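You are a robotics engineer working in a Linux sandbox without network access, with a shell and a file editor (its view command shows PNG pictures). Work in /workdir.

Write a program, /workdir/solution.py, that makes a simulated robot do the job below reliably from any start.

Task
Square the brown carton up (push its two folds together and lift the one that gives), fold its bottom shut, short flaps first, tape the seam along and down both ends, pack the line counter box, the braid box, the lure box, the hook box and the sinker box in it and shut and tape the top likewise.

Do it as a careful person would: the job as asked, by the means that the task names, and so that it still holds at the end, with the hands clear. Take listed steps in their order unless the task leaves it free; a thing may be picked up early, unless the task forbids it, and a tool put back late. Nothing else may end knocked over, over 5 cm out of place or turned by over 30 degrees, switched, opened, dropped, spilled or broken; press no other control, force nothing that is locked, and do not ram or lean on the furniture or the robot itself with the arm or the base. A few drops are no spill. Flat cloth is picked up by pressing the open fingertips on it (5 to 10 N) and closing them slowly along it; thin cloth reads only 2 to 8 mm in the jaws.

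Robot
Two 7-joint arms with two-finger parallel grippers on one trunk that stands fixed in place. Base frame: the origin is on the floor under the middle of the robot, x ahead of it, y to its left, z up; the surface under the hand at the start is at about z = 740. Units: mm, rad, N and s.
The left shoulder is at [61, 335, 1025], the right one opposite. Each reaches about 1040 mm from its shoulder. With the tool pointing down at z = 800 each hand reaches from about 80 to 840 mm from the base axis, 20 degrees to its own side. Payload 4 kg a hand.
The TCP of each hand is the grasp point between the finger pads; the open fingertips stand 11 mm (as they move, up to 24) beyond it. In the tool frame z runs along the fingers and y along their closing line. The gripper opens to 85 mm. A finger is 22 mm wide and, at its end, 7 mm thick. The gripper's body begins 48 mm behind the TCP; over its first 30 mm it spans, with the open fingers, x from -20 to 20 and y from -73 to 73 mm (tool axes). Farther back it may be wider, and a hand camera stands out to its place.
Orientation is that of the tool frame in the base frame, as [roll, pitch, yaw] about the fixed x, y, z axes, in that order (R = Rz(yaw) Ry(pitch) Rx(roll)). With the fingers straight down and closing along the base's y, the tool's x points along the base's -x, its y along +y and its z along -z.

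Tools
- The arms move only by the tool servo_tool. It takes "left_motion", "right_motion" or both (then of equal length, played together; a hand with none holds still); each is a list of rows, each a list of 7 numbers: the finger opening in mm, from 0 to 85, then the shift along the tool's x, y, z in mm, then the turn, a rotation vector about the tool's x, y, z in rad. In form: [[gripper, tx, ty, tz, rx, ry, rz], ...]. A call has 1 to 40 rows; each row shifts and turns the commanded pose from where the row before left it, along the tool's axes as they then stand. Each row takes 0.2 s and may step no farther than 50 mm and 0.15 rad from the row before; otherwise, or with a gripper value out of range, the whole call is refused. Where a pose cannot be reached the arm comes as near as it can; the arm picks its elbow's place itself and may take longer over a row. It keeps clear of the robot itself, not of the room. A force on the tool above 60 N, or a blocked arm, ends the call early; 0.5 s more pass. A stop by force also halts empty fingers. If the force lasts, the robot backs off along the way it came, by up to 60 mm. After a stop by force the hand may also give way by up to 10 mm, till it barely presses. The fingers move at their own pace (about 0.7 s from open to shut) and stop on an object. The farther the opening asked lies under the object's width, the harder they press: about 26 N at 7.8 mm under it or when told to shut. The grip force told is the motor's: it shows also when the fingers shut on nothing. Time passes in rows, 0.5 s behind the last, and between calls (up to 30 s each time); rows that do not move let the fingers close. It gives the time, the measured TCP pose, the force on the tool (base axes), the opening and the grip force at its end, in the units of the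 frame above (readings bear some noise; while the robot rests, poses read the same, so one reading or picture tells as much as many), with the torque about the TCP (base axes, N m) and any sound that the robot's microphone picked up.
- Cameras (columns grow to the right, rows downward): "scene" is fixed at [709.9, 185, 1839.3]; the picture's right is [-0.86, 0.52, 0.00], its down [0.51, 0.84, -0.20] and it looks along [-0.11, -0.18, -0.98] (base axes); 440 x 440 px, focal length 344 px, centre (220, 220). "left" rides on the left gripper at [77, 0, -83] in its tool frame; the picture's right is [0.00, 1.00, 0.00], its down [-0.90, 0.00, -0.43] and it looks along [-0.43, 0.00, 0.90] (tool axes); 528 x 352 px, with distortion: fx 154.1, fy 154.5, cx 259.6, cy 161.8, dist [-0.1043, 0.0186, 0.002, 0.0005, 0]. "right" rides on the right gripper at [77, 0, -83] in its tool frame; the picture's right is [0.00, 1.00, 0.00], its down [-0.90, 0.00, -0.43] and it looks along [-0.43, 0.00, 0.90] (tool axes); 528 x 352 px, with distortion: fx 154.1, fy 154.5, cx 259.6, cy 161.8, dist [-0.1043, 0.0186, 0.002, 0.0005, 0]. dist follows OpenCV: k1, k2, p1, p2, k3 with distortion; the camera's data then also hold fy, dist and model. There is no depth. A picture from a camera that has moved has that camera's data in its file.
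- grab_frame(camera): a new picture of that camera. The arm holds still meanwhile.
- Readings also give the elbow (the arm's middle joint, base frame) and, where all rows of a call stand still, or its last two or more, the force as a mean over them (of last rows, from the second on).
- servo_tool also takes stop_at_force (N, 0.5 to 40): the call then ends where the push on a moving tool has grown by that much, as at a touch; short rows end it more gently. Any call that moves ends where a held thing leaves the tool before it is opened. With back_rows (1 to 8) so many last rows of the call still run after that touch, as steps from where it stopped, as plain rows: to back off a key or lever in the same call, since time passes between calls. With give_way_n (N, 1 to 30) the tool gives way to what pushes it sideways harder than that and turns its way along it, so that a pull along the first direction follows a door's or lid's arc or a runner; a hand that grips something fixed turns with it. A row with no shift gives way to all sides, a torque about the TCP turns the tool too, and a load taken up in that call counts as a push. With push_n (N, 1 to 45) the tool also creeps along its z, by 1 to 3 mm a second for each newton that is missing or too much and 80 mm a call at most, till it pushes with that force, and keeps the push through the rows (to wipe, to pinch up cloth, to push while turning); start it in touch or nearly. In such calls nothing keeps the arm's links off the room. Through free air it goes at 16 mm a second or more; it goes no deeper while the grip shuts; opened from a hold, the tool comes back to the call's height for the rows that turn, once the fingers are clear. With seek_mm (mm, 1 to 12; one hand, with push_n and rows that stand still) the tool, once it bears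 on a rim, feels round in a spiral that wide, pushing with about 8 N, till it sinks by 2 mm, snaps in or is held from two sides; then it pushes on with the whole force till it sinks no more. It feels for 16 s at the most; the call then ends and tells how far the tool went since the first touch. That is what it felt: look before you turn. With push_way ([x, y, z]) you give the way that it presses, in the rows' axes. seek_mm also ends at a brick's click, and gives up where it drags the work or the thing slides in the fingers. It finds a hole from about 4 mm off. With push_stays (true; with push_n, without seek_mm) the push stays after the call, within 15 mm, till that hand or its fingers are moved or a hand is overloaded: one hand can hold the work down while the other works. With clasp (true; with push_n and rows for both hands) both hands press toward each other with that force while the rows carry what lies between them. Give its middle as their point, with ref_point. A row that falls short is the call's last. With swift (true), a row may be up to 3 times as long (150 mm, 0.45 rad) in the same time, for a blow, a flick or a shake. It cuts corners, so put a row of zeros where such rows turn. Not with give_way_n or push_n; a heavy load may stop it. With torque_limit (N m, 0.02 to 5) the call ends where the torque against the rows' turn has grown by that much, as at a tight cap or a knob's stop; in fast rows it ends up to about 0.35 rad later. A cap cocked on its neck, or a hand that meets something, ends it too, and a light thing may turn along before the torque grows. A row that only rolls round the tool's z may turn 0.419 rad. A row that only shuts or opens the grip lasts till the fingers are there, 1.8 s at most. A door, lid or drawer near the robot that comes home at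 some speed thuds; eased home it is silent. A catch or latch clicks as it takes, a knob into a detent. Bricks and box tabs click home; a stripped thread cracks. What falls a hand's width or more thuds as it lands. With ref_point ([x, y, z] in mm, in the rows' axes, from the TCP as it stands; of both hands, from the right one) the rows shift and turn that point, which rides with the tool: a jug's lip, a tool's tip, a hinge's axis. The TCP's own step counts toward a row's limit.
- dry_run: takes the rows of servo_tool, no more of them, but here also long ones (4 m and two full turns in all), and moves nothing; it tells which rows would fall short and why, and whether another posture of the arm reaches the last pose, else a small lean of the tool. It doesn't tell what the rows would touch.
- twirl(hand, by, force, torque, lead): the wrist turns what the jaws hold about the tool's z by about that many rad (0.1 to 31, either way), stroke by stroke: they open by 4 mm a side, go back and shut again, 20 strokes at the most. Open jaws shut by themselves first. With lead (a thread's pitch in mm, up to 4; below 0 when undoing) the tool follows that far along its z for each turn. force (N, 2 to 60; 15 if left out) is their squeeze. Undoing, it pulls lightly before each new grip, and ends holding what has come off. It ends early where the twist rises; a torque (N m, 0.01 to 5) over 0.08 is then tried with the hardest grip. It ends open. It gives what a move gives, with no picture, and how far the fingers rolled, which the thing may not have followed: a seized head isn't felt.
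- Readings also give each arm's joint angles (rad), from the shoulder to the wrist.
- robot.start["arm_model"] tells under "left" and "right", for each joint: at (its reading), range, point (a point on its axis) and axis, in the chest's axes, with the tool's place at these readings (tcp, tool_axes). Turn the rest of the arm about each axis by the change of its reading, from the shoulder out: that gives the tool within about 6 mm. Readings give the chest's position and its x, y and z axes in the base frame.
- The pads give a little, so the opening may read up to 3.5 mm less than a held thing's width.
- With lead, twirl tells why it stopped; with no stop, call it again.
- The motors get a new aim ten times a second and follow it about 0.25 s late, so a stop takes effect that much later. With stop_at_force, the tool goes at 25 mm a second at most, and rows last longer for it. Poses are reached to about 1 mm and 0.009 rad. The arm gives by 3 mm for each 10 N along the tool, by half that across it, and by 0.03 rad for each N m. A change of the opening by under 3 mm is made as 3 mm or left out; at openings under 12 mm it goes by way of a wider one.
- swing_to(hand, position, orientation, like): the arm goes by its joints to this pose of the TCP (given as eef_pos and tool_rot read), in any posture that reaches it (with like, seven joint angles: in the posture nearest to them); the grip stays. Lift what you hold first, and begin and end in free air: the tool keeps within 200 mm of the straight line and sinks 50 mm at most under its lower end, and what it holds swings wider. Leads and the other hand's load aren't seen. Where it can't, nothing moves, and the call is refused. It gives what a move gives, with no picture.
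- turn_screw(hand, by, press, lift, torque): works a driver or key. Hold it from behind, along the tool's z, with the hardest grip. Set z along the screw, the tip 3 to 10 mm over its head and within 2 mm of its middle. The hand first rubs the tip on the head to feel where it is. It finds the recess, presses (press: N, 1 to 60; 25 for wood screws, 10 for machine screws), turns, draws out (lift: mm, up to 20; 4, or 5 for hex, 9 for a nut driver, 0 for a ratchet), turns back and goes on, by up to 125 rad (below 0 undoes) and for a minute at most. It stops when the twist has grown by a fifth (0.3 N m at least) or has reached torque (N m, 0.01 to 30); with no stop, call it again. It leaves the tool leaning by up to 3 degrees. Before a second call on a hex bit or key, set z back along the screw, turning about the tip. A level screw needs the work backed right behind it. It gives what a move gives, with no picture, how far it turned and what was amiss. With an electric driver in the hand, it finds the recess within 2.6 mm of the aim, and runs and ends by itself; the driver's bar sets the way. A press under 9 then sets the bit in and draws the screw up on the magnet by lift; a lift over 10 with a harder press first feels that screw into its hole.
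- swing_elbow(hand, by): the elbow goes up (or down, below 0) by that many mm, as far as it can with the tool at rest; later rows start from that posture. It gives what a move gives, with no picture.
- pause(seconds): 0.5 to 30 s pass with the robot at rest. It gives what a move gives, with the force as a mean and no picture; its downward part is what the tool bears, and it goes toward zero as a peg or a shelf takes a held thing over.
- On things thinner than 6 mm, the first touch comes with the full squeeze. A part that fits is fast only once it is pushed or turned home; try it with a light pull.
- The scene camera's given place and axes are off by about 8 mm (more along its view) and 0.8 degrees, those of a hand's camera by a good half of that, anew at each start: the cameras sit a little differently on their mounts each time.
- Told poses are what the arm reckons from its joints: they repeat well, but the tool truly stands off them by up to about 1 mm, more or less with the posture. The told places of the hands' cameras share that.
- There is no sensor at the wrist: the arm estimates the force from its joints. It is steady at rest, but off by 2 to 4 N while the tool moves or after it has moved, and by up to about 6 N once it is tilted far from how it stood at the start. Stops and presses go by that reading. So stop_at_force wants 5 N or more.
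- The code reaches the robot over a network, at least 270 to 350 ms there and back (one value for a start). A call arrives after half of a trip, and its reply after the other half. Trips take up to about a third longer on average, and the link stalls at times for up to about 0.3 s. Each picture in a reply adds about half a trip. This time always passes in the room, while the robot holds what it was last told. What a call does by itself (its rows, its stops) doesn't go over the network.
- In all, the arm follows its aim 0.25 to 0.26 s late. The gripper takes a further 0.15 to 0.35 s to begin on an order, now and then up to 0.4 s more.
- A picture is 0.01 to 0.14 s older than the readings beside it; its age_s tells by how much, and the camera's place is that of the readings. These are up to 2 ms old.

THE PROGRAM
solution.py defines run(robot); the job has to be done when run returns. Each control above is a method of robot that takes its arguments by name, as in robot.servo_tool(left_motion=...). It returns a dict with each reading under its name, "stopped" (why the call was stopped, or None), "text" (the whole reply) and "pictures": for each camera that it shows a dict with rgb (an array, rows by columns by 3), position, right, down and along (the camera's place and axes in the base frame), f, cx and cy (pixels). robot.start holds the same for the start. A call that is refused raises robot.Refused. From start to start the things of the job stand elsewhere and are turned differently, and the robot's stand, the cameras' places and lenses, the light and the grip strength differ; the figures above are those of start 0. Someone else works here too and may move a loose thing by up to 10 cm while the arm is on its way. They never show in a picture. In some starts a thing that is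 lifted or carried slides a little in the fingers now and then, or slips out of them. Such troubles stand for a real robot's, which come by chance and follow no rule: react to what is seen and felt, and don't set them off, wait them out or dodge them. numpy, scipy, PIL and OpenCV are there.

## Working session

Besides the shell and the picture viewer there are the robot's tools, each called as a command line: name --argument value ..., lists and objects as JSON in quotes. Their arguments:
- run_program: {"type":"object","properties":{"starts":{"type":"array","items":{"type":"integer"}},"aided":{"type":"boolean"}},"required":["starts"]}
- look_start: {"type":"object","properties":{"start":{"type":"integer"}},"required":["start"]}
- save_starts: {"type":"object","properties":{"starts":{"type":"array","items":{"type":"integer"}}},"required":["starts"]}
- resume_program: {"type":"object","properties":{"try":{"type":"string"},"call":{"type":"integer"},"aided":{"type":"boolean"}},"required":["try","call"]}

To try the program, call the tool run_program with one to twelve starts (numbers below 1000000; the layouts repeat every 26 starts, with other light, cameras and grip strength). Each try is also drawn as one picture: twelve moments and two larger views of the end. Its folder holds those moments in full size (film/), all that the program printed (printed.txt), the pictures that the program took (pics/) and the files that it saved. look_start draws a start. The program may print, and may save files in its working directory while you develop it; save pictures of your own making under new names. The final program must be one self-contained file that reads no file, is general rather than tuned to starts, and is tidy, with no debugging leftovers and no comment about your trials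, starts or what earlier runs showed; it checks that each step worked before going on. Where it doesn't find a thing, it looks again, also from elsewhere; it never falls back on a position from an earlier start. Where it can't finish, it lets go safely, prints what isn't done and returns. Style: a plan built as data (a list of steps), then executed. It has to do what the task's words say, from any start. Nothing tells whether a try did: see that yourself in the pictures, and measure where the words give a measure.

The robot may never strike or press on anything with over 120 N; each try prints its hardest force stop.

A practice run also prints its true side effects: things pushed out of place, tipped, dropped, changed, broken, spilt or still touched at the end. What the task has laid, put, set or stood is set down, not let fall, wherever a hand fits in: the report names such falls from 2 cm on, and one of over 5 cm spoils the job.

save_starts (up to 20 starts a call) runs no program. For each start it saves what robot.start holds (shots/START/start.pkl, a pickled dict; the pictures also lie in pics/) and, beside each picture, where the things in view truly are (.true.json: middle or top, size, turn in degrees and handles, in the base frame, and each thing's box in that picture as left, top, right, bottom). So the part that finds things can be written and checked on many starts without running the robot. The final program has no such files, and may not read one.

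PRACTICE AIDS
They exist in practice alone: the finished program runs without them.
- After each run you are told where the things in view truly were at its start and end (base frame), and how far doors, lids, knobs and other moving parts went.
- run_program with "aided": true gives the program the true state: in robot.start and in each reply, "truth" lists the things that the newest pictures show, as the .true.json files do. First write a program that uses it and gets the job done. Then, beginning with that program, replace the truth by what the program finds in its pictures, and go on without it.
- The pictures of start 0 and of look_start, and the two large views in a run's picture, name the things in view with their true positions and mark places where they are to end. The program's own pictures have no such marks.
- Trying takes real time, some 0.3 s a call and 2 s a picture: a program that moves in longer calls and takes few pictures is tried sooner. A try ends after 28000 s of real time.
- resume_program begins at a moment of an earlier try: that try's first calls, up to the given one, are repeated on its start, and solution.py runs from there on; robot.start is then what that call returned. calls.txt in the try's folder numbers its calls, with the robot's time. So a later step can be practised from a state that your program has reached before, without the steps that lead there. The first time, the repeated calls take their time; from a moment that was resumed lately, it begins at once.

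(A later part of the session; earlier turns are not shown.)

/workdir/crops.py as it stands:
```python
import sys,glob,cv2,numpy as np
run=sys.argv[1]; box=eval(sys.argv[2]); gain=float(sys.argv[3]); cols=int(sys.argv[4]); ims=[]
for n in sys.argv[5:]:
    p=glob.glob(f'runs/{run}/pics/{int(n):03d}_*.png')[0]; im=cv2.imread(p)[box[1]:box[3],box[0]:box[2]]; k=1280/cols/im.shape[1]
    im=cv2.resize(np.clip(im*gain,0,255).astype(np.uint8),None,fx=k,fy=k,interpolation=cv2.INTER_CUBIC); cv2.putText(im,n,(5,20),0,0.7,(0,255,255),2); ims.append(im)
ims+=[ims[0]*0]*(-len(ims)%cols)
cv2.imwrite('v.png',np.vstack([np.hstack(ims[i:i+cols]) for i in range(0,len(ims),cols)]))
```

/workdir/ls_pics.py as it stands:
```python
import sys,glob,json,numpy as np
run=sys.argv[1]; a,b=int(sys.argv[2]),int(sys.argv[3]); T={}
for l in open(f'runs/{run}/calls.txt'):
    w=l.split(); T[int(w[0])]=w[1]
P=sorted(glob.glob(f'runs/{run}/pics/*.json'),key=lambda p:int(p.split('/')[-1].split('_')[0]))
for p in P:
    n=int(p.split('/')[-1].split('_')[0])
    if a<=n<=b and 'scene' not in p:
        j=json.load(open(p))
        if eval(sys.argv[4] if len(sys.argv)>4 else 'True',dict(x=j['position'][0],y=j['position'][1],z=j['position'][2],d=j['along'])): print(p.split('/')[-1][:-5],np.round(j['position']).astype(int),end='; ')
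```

View /workdir/runs/080_start2102/film.png

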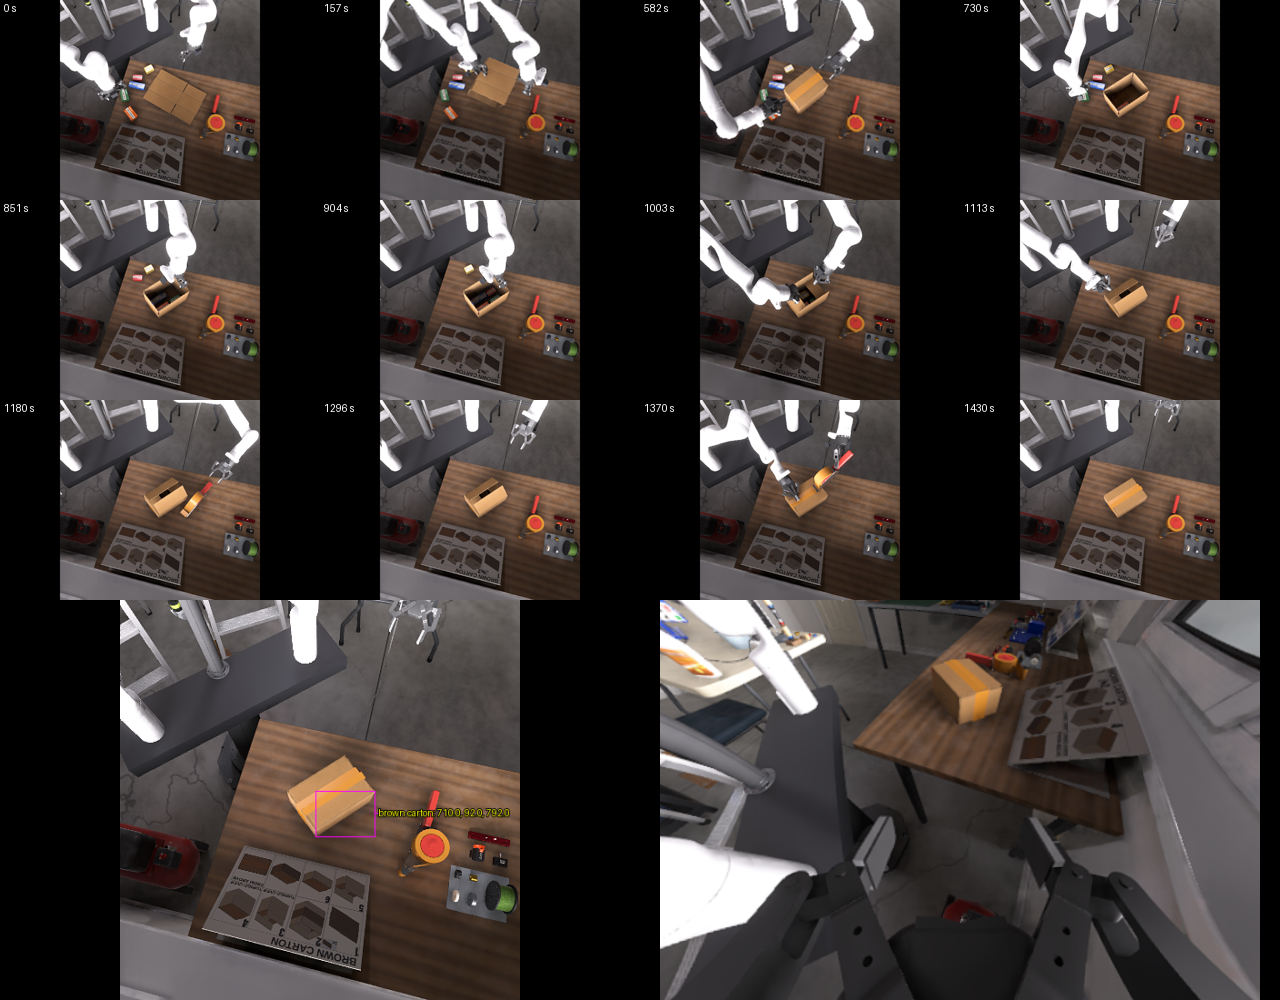

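View /workdir/v/i.png

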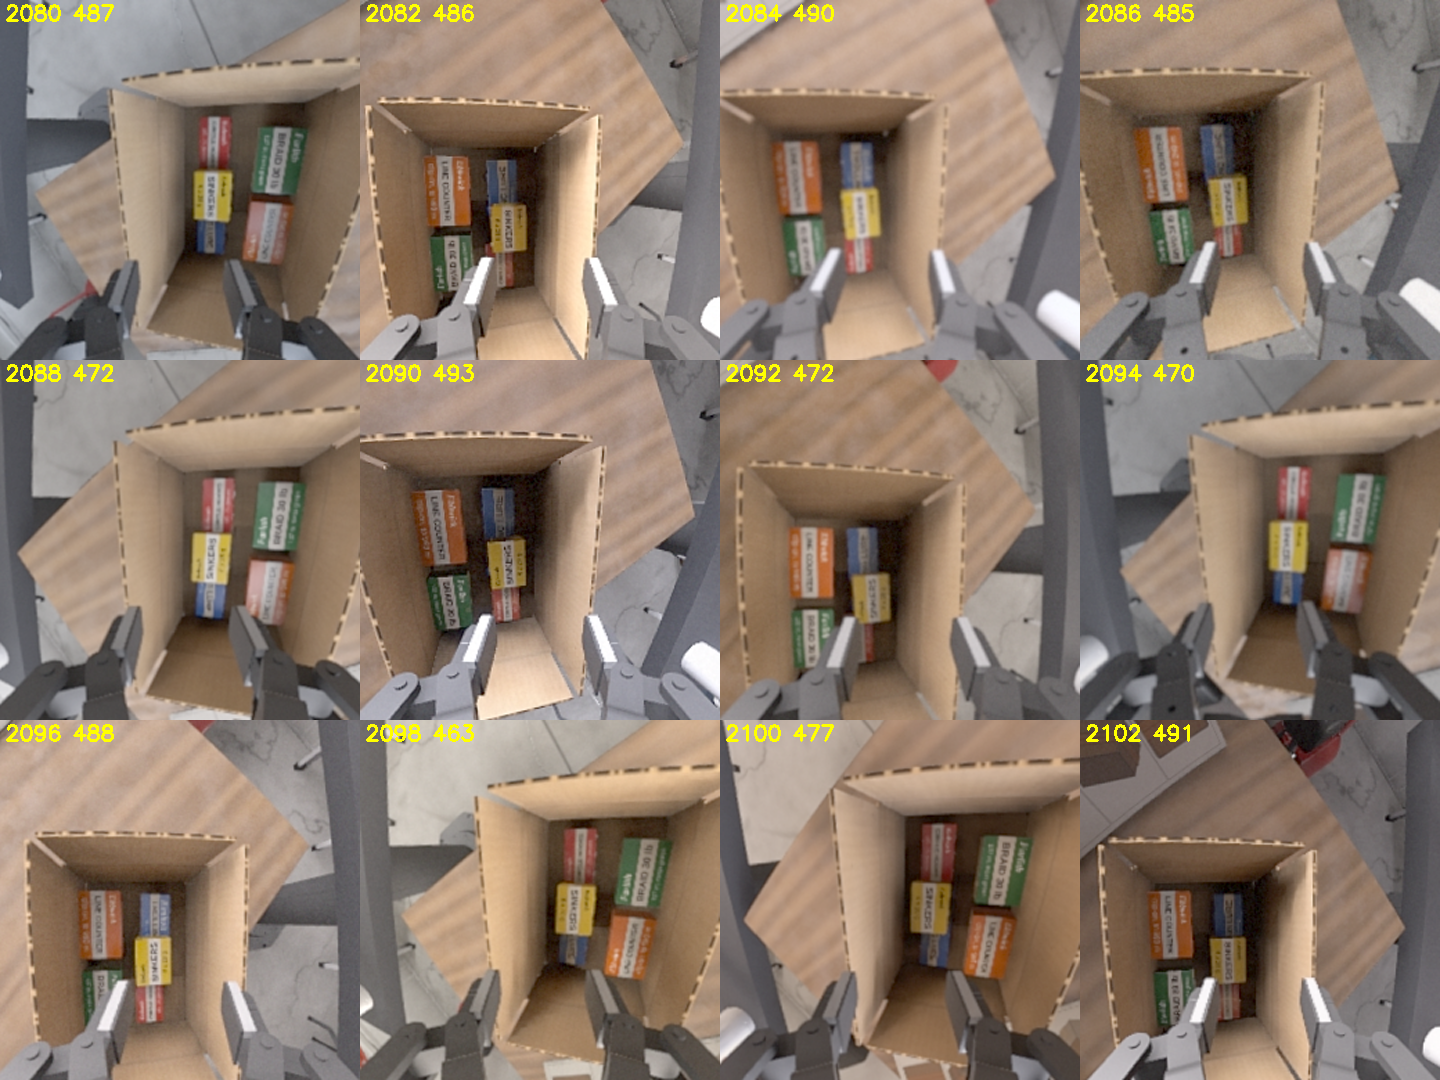

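View /workdir/v/e3.png

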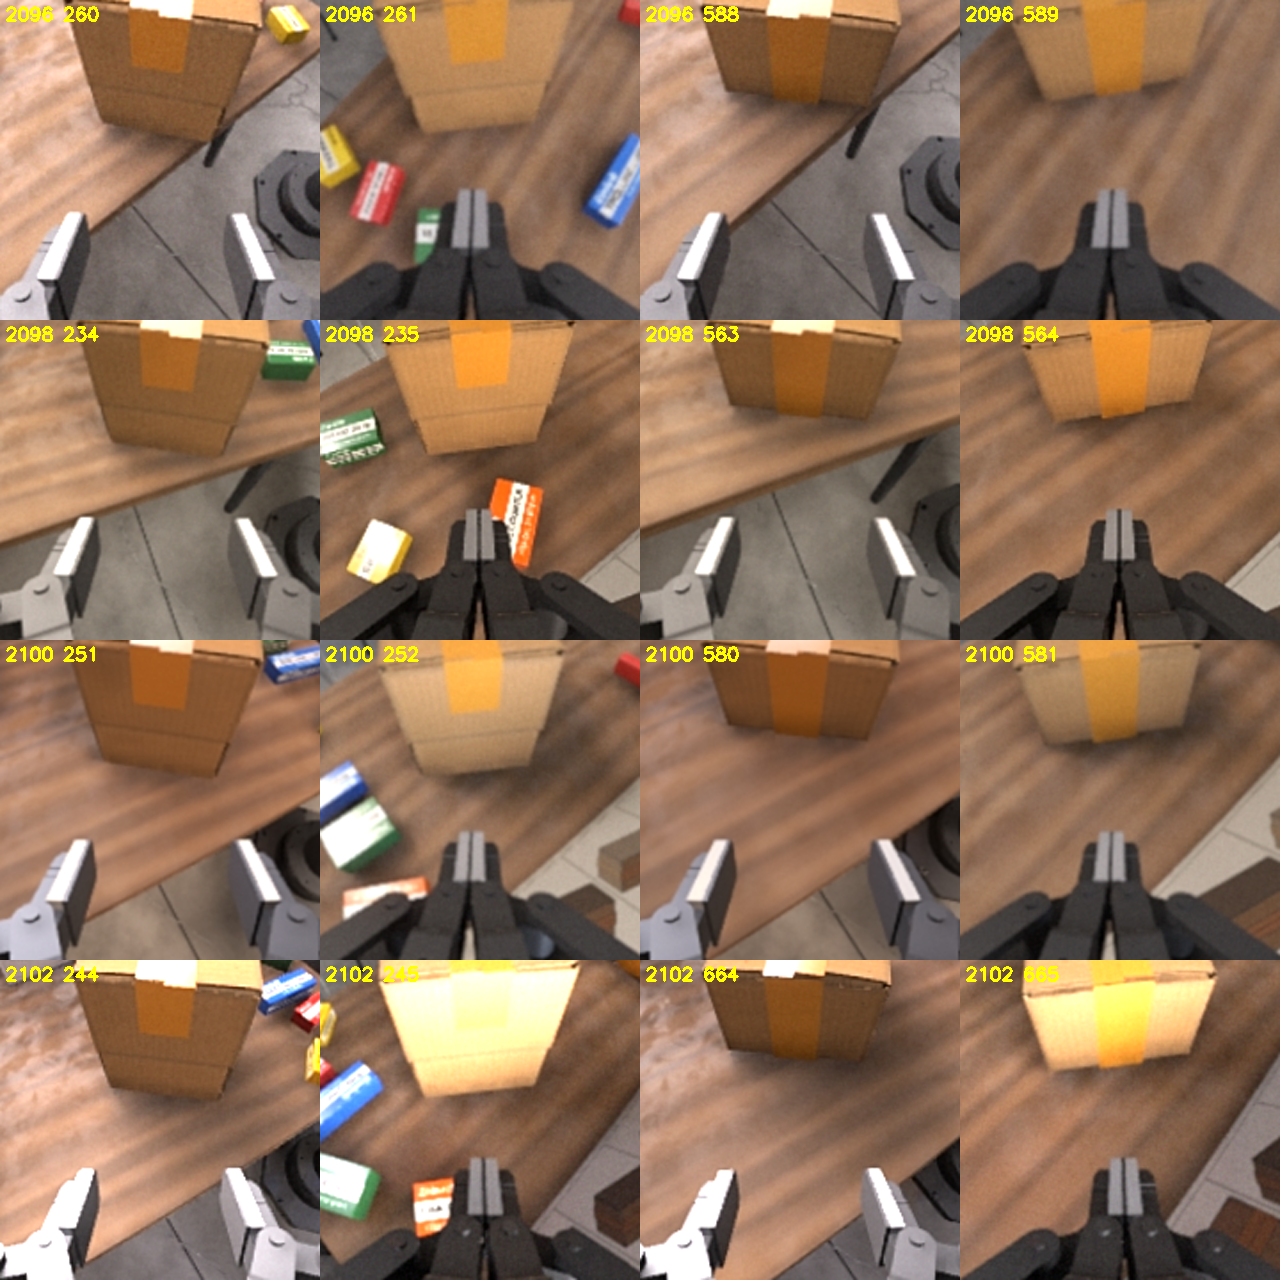

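```bash
cd /workdir && python crops.py 080_start2102 "(190,20,350,140)" 1.3 2 244 245 664 665; python ls_pics.py 080_start2102 375 425; echo; python ls_pics.py 080_start2102 575 665; awk '$2>1260' runs/080_start2102/calls.txt | grep -v dry | tr '\n' ';'
```

```text
375_left [ 605   54 1040]; 377_left [ 605   54 1040]; 378_right [ 360 -449 1130]; 380_left [ 605   54 1040]; 381_right [ 360 -449 1130]; 387_left [418 -47 967]; 390_left [418 -49 878]; 395_left [ 644   20 1071]; 396_right [ 360 -449 1130]; 397_left [ 644   20 1071]; 403_left [ 649   20 1072]; 404_right [ 360 -449 1130]; 405_left [ 649   20 1072]; 411_left [ 637   69 1092]; 412_right [ 360 -449 1130]; 413_left [ 637   69 1092]; 415_left [ 637   69 1092]; 416_right [ 360 -449 1130]; 417_left [ 637   69 1092]; 419_left [ 637   69 1092]; 420_right [ 360 -449 1130]; 422_left [ 637   69 1092]; 423_right [ 360 -449 1130]; 
582_right [ 517 -189 1201]; 592_left [ 531  112 1136]; 598_left [ 785  417 1034]; 604_left [794 406 951]; 608_left [ 504  387 1121]; 609_right [ 356 -449 1132]; 614_left [ 504  387 1121]; 615_right [576 126 961]; 621_left [795 404 952]; 625_left [848 336 886]; 629_left [ 526 -103 1041]; 631_left [ 527 -103 1041]; 632_right [576 127 961]; 639_left [ 503  311 1017]; 640_right [556  25 957]; 649_left [ 785  419 1034]; 655_left [793 409 952]; 662_left [588 389 982]; 663_right [ 615 -210  989]; 664_left [588 389 982]; 665_right [ 615 -210  989]; 558 1260.5 s servo_tool;559 1263.3 s servo_tool;560 1266.5 s servo_tool;561 1266.9 s grab_frame;562 1271.9 s servo_tool;564 1276.0 s servo_tool;566 1280.6 s servo_tool;567 1280.9 s grab_frame;568 1285.7 s servo_tool;569 1287.2 s servo_tool;570 1289.4 s servo_tool;571 1291.8 s servo_tool;572 1292.2 s grab_frame;573 1292.8 s grab_frame;575 1296.1 s servo_tool;576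 1296.5 s grab_frame;577 1297.0 s grab_frame;578 1297.5 s grab_frame;580 1308.4 s servo_tool;581 1311.4 s servo_tool;582 1311.8 s grab_frame;583 1312.3 s grab_frame;584 1312.9 s grab_frame;585 1319.1 s swing_to;588 1321.3 s servo_tool;589 1321.7 s grab_frame;590 1322.2 s grab_frame;591 1324.8 s servo_tool;592 1326.9 s servo_tool;593 1329.6 s servo_tool;594 1329.9 s grab_frame;595 1336.0 s servo_tool;597 1342.7 s servo_tool;598 1343.1 s grab_frame;599 1343.9 s grab_frame;600 1344.5 s grab_frame;601 1345.0 s grab_frame;602 1354.0 s servo_tool;603 1356.2 s servo_tool;604 1364.5 s servo_tool;605 1367.0 s servo_tool;606 1369.5 s servo_tool;607 1369.9 s grab_frame;608 1370.4 s grab_frame;609 1370.9 s grab_frame;610 1375.8 s servo_tool;611 1377.4 s servo_tool;612 1382.0 s servo_tool;613 1384.2 s servo_tool;614 1385.8 s servo_tool;615 1388.3 s servo_tool;617 1394.2 s servo_tool;618 1394.5 s grab_frame;619 1399.4 s servo_tool;620 1400.9 s servo_tool;621 1403.2 s servo_tool;622 1405.0 s servo_tool;623 1405.4 s grab_frame;624 1405.9 s grab_frame;625 1408.4 s servo_tool;627 1410.7 s servo_tool;629 1415.7 s servo_tool;630 1416.0 s grab_frame;631 1416.6 s grab_frame;632 1417.2 s grab_frame;633 1418.4 s grab_frame;634 1418.9 s grab_frame;635 1422.0 s servo_tool;637 1425.5 s servo_tool;639 1429.3 s servo_tool;
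```

View /workdir/v.png

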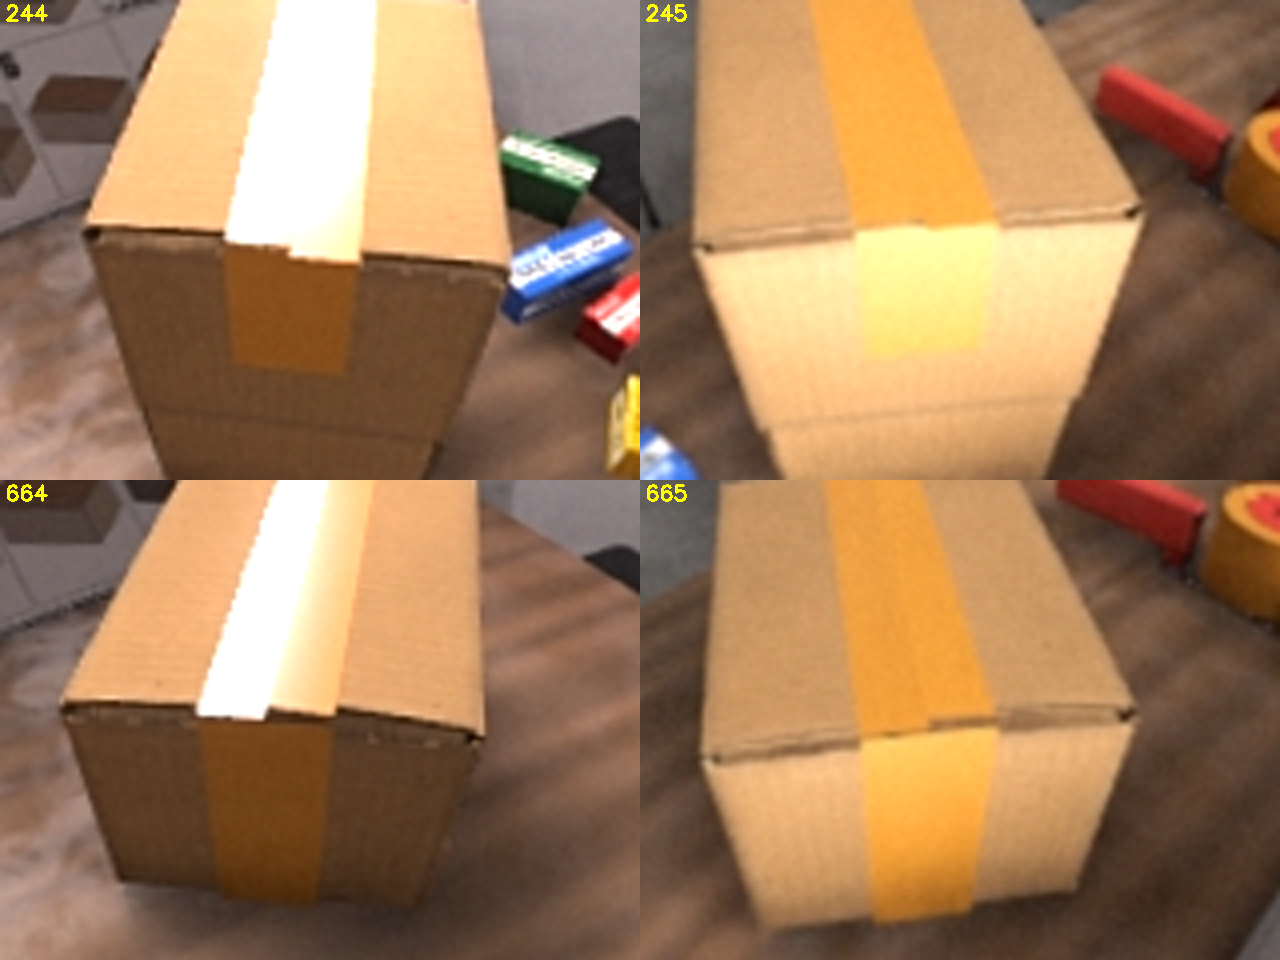

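View /workdir/v/e1.png

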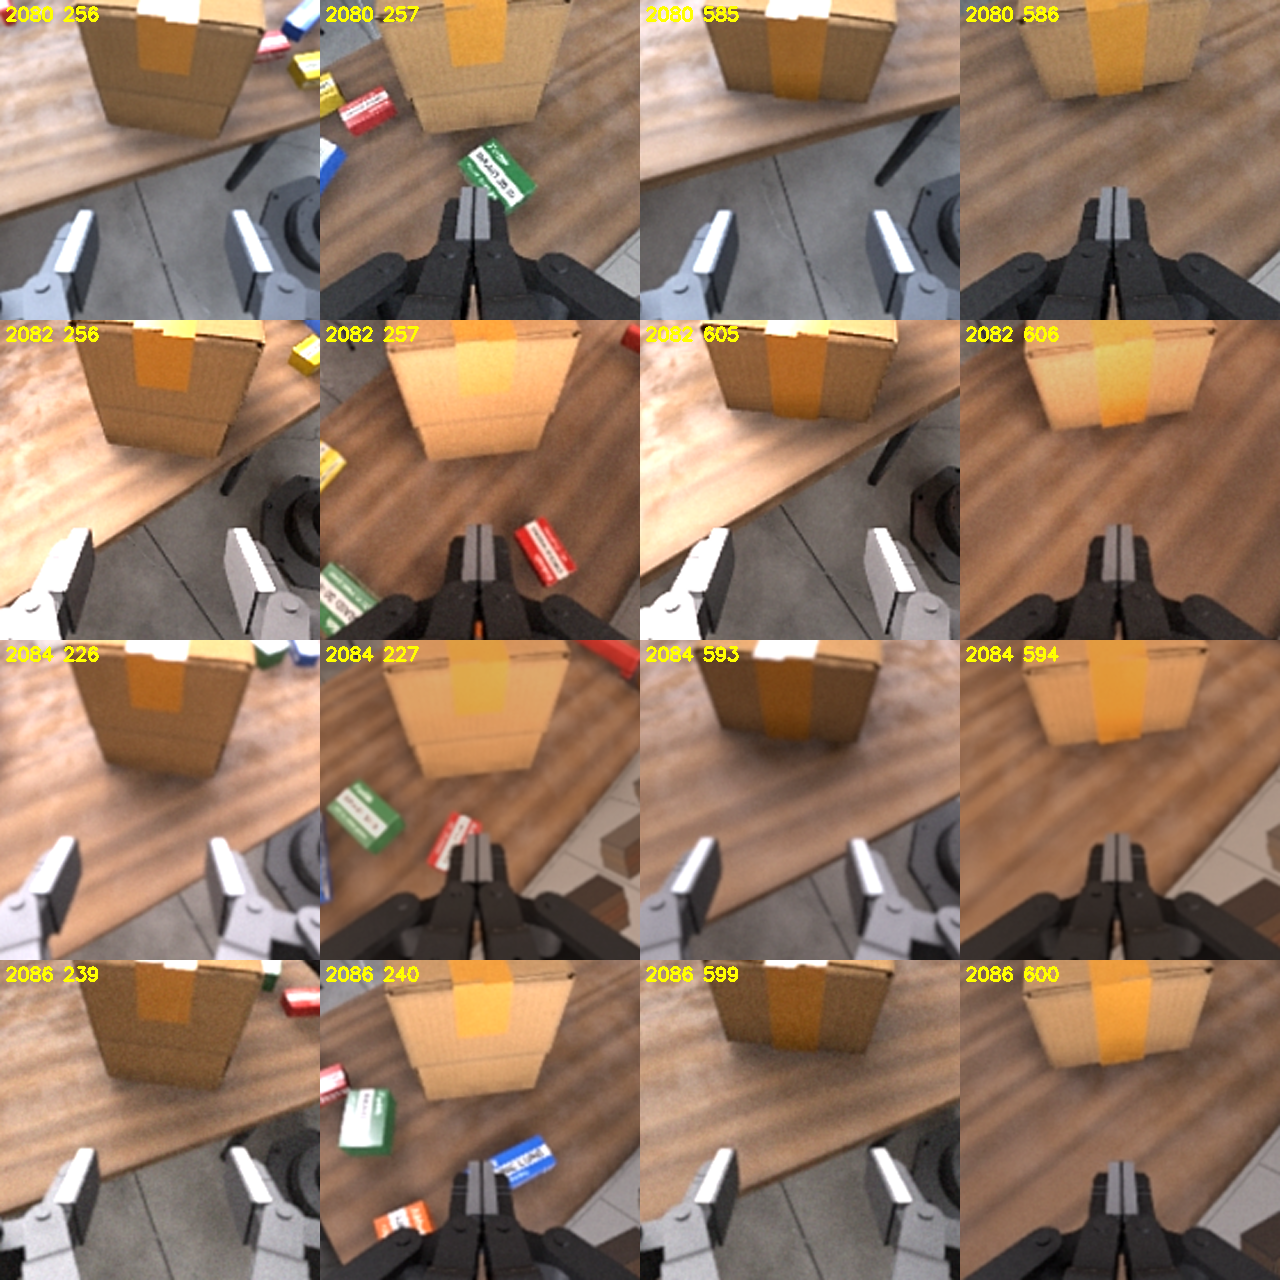

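View /workdir/v/e2.png

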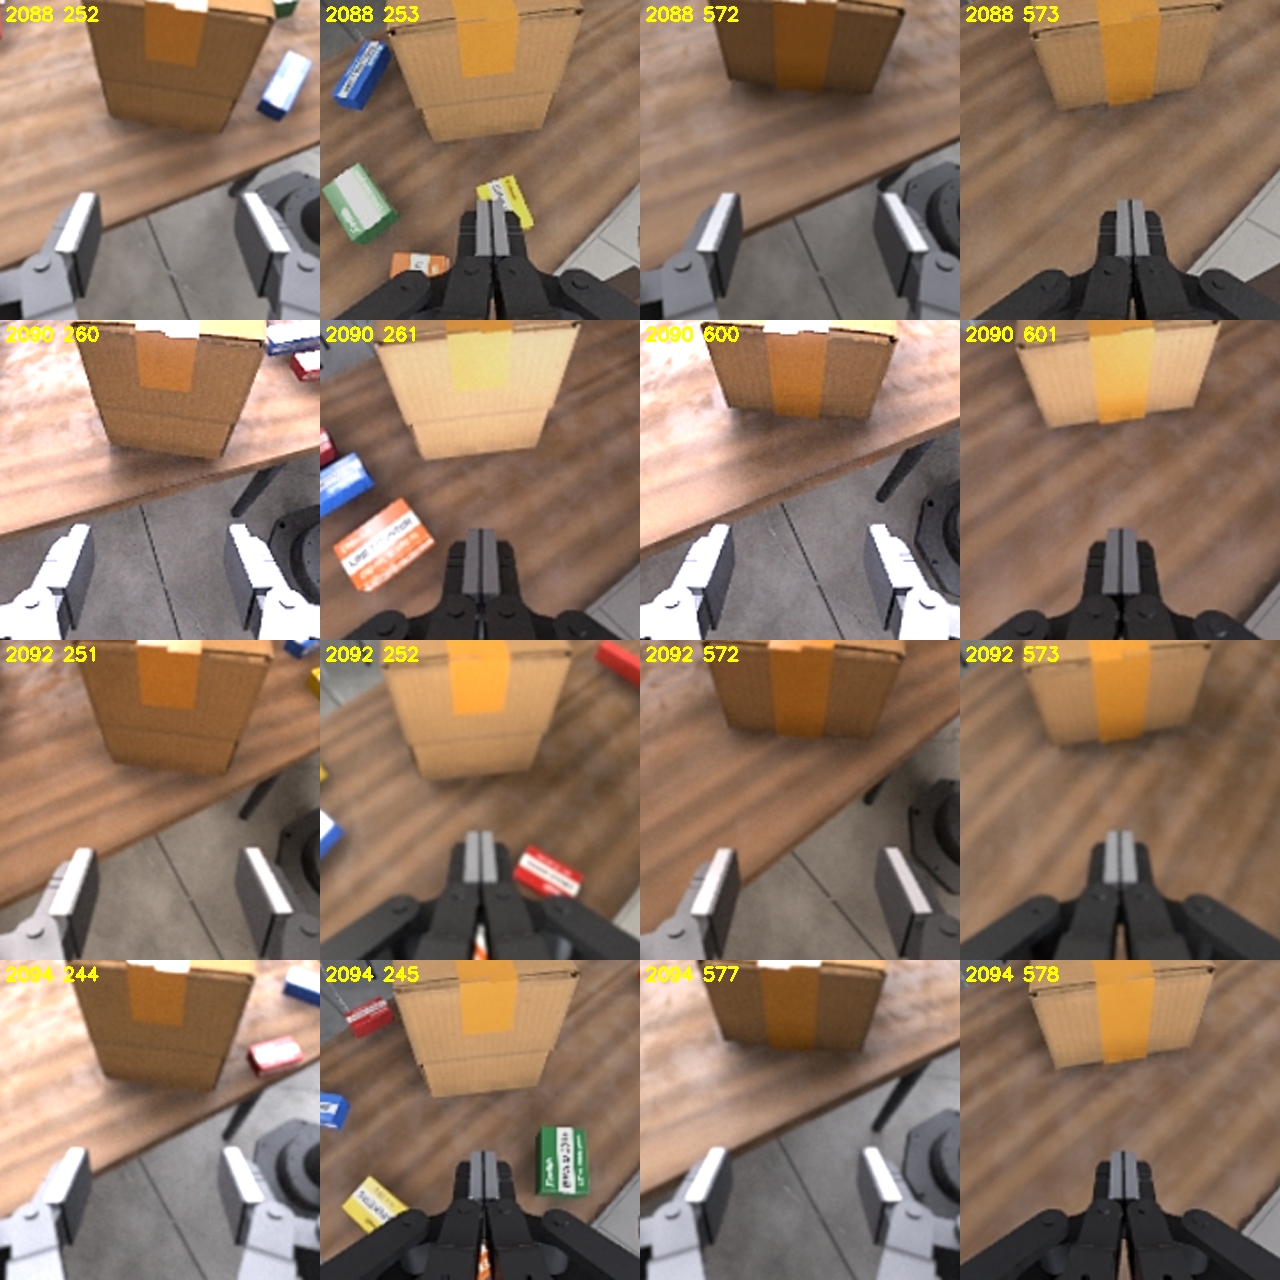

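```bash
cd /workdir && for s in 2082 2092 2100; do python ls_pics.py 080_start$s 520 620 "z<1045"; echo; echo; done; python ls_pics.py 080_start2102 520 560 "z<1045"; echo; python crops.py 080_start2102 "(130,20,400,240)" 1.5 3 608 614 615 631 632 639 640; cat dev/peek.py; cat dev/corner.py; grep -n "def bar" -A8 src/70_shut.py
```

```text
528_left [682 208 992]; 543_right [574 130 954]; 547_left [871 179 944]; 555_left [866 169 944]; 563_left [872 165 953]; 567_left [936 105 886]; 571_left [ 527 -100 1042]; 573_left [ 527 -100 1042]; 574_right [574 130 954]; 581_left [ 505  314 1016]; 582_right [552  30 954]; 590_left [ 865  179 1035]; 596_left [874 170 952]; 603_left [590 392 982]; 604_right [ 617 -207  982]; 605_left [590 392 982]; 606_right [ 617 -207  983]; 

526_right [573 115 954]; 530_left [869 245 952]; 534_left [930 182 884]; 538_left [ 508 -108 1041]; 540_left [ 508 -108 1041]; 541_right [573 115 954]; 548_left [ 528  309 1015]; 549_right [543  17 954]; 557_left [ 862  254 1034]; 563_left [870 244 952]; 570_left [616 376 978]; 571_right [ 586 -223  985]; 572_left [616 376 978]; 573_right [ 586 -223  985]; 

531_right [546 127 954]; 538_left [830 184 953]; 542_left [893 126 886]; 546_left [ 502 -102 1041]; 548_left [ 502 -102 1041]; 549_right [546 127 954]; 556_left [ 470  311 1015]; 557_right [526  27 954]; 565_left [ 821  193 1036]; 571_left [831 184 952]; 578_left [558 386 989]; 579_right [ 600 -212  974]; 580_left [558 386 990]; 581_right [ 600 -212  974]; 

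520_left [ 753  117 1026]; 521_right [651 -18 967]; 531_left [680 206 992]; 545_right [575 128 954]; 549_left [796 405 953]; 553_left [849 336 885]; 
def run(robot):
    Dev.log=open('log.txt','w'); r=robot.start; LOG(r['text'][:1500])
    r=robot.pause(seconds=0.5); LOG(r['text'][:1500])
    for c in MOUNT_SPREAD:
        Dev.truth.update({t['name'].replace('brown carton ',''): t for t in robot.grab_frame(camera=c).get('truth',[])})
    c=Carton(); c.lying=False; c.put(upright(600,100,792,92)); s,tilt=true_carton(c); W=upright(*s[:4]); LOG(s,tilt)
    for h in HANDS:
        M=pose(r[h+'_eef_pos'], Rotation.from_euler('xyz', r[h+'_tool_rot']).as_matrix())
        if h=='left':
            G=inverse(W)@M@inverse(GUN_GRASP); print('roller',apply(G,Gun.ROLLER),'nose',G[:3,0]*100,'axle',G[:3,2]*100)
        else: print('right',apply(inverse(W),M[:3,3]))
    print(Dev.truth.get('red tape gun'))
def run(robot):
    Dev.log=open('log.txt','w'); job=Job(Proxy(robot)); Dev.job=job; arms=job.arms; r=job.robot
    for c in MOUNT_SPREAD: r.grab_frame(camera=c)
    c=Carton(); c.lying=False; c.put(upright(600,100,792,92)); s,tilt=true_carton(c); W=upright(*s[:4])
    arms.opening.update(left=0,right=0); arms.aim['left']=W@gun_at(80,59,40)@GUN_GRASP
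    def show(tag):
        G=inverse(W)@arms.pose('left')@inverse(GUN_GRASP); t=r.grab_frame(camera='scene').get('truth',[]); t=[x for x in t if 'gun' in x['name']]
        if t:
            h,m=apply(inverse(W),[t[0]['handles'][0],t[0]['centre']]); a=np.degrees(np.arctan2(*(h-m)[[2,0]]))+10.4
            roller=h+230*vec(-cos(a),0,-sin(a))-29.5*vec(-sin(a),0,cos(a))
        print(tag,'hand says',apply(G,Gun.ROLLER),'true',roller if t else None,'F',arms.force('left')@W[:3,:3],'M',np.array(arms.told['left_moment'])@W[:3,1],'g',arms.width('left'),re.findall('heard:(.*)',arms.told['text']))
    def roll(st,speed=30): arms.move(left=[W@gun_at(*x)@GUN_GRASP for x in st],speed=speed,rest=1); show(st[-1])
    show('start')
    for st in WAY: roll(st)
    for st in CUTTING:
        roll([st])
        if arms.heard('snap'): break
    roll(AWAY,60); roll([(230,90,45)],60); r.grab_frame(camera='left')
38:def bar(x, z, y):
39-    """The shut right hand, nearly level, with its fingers across the seam."""
40-    return hand_at(vec(x, y, z), frame(-cos(14) * Y - sin(14) * Z, Z), (-11, 0, 24))
41-
42-
43-def closing_works():
44-    return [('left', [short_finger('left', 0, 20), short_finger('left', 60), on_short_flaps(112, 10),
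45-                      raised(far_flap_finger(0, 15, 10), 30), gun_at(-160, 0, 88) @ GUN_GRASP, gun_at(160, 0, 50) @ GUN_GRASP]),
46-            ('right', [short_finger('right', 0, 20), short_finger('right', 120), near_flap_finger(0, 15),
```

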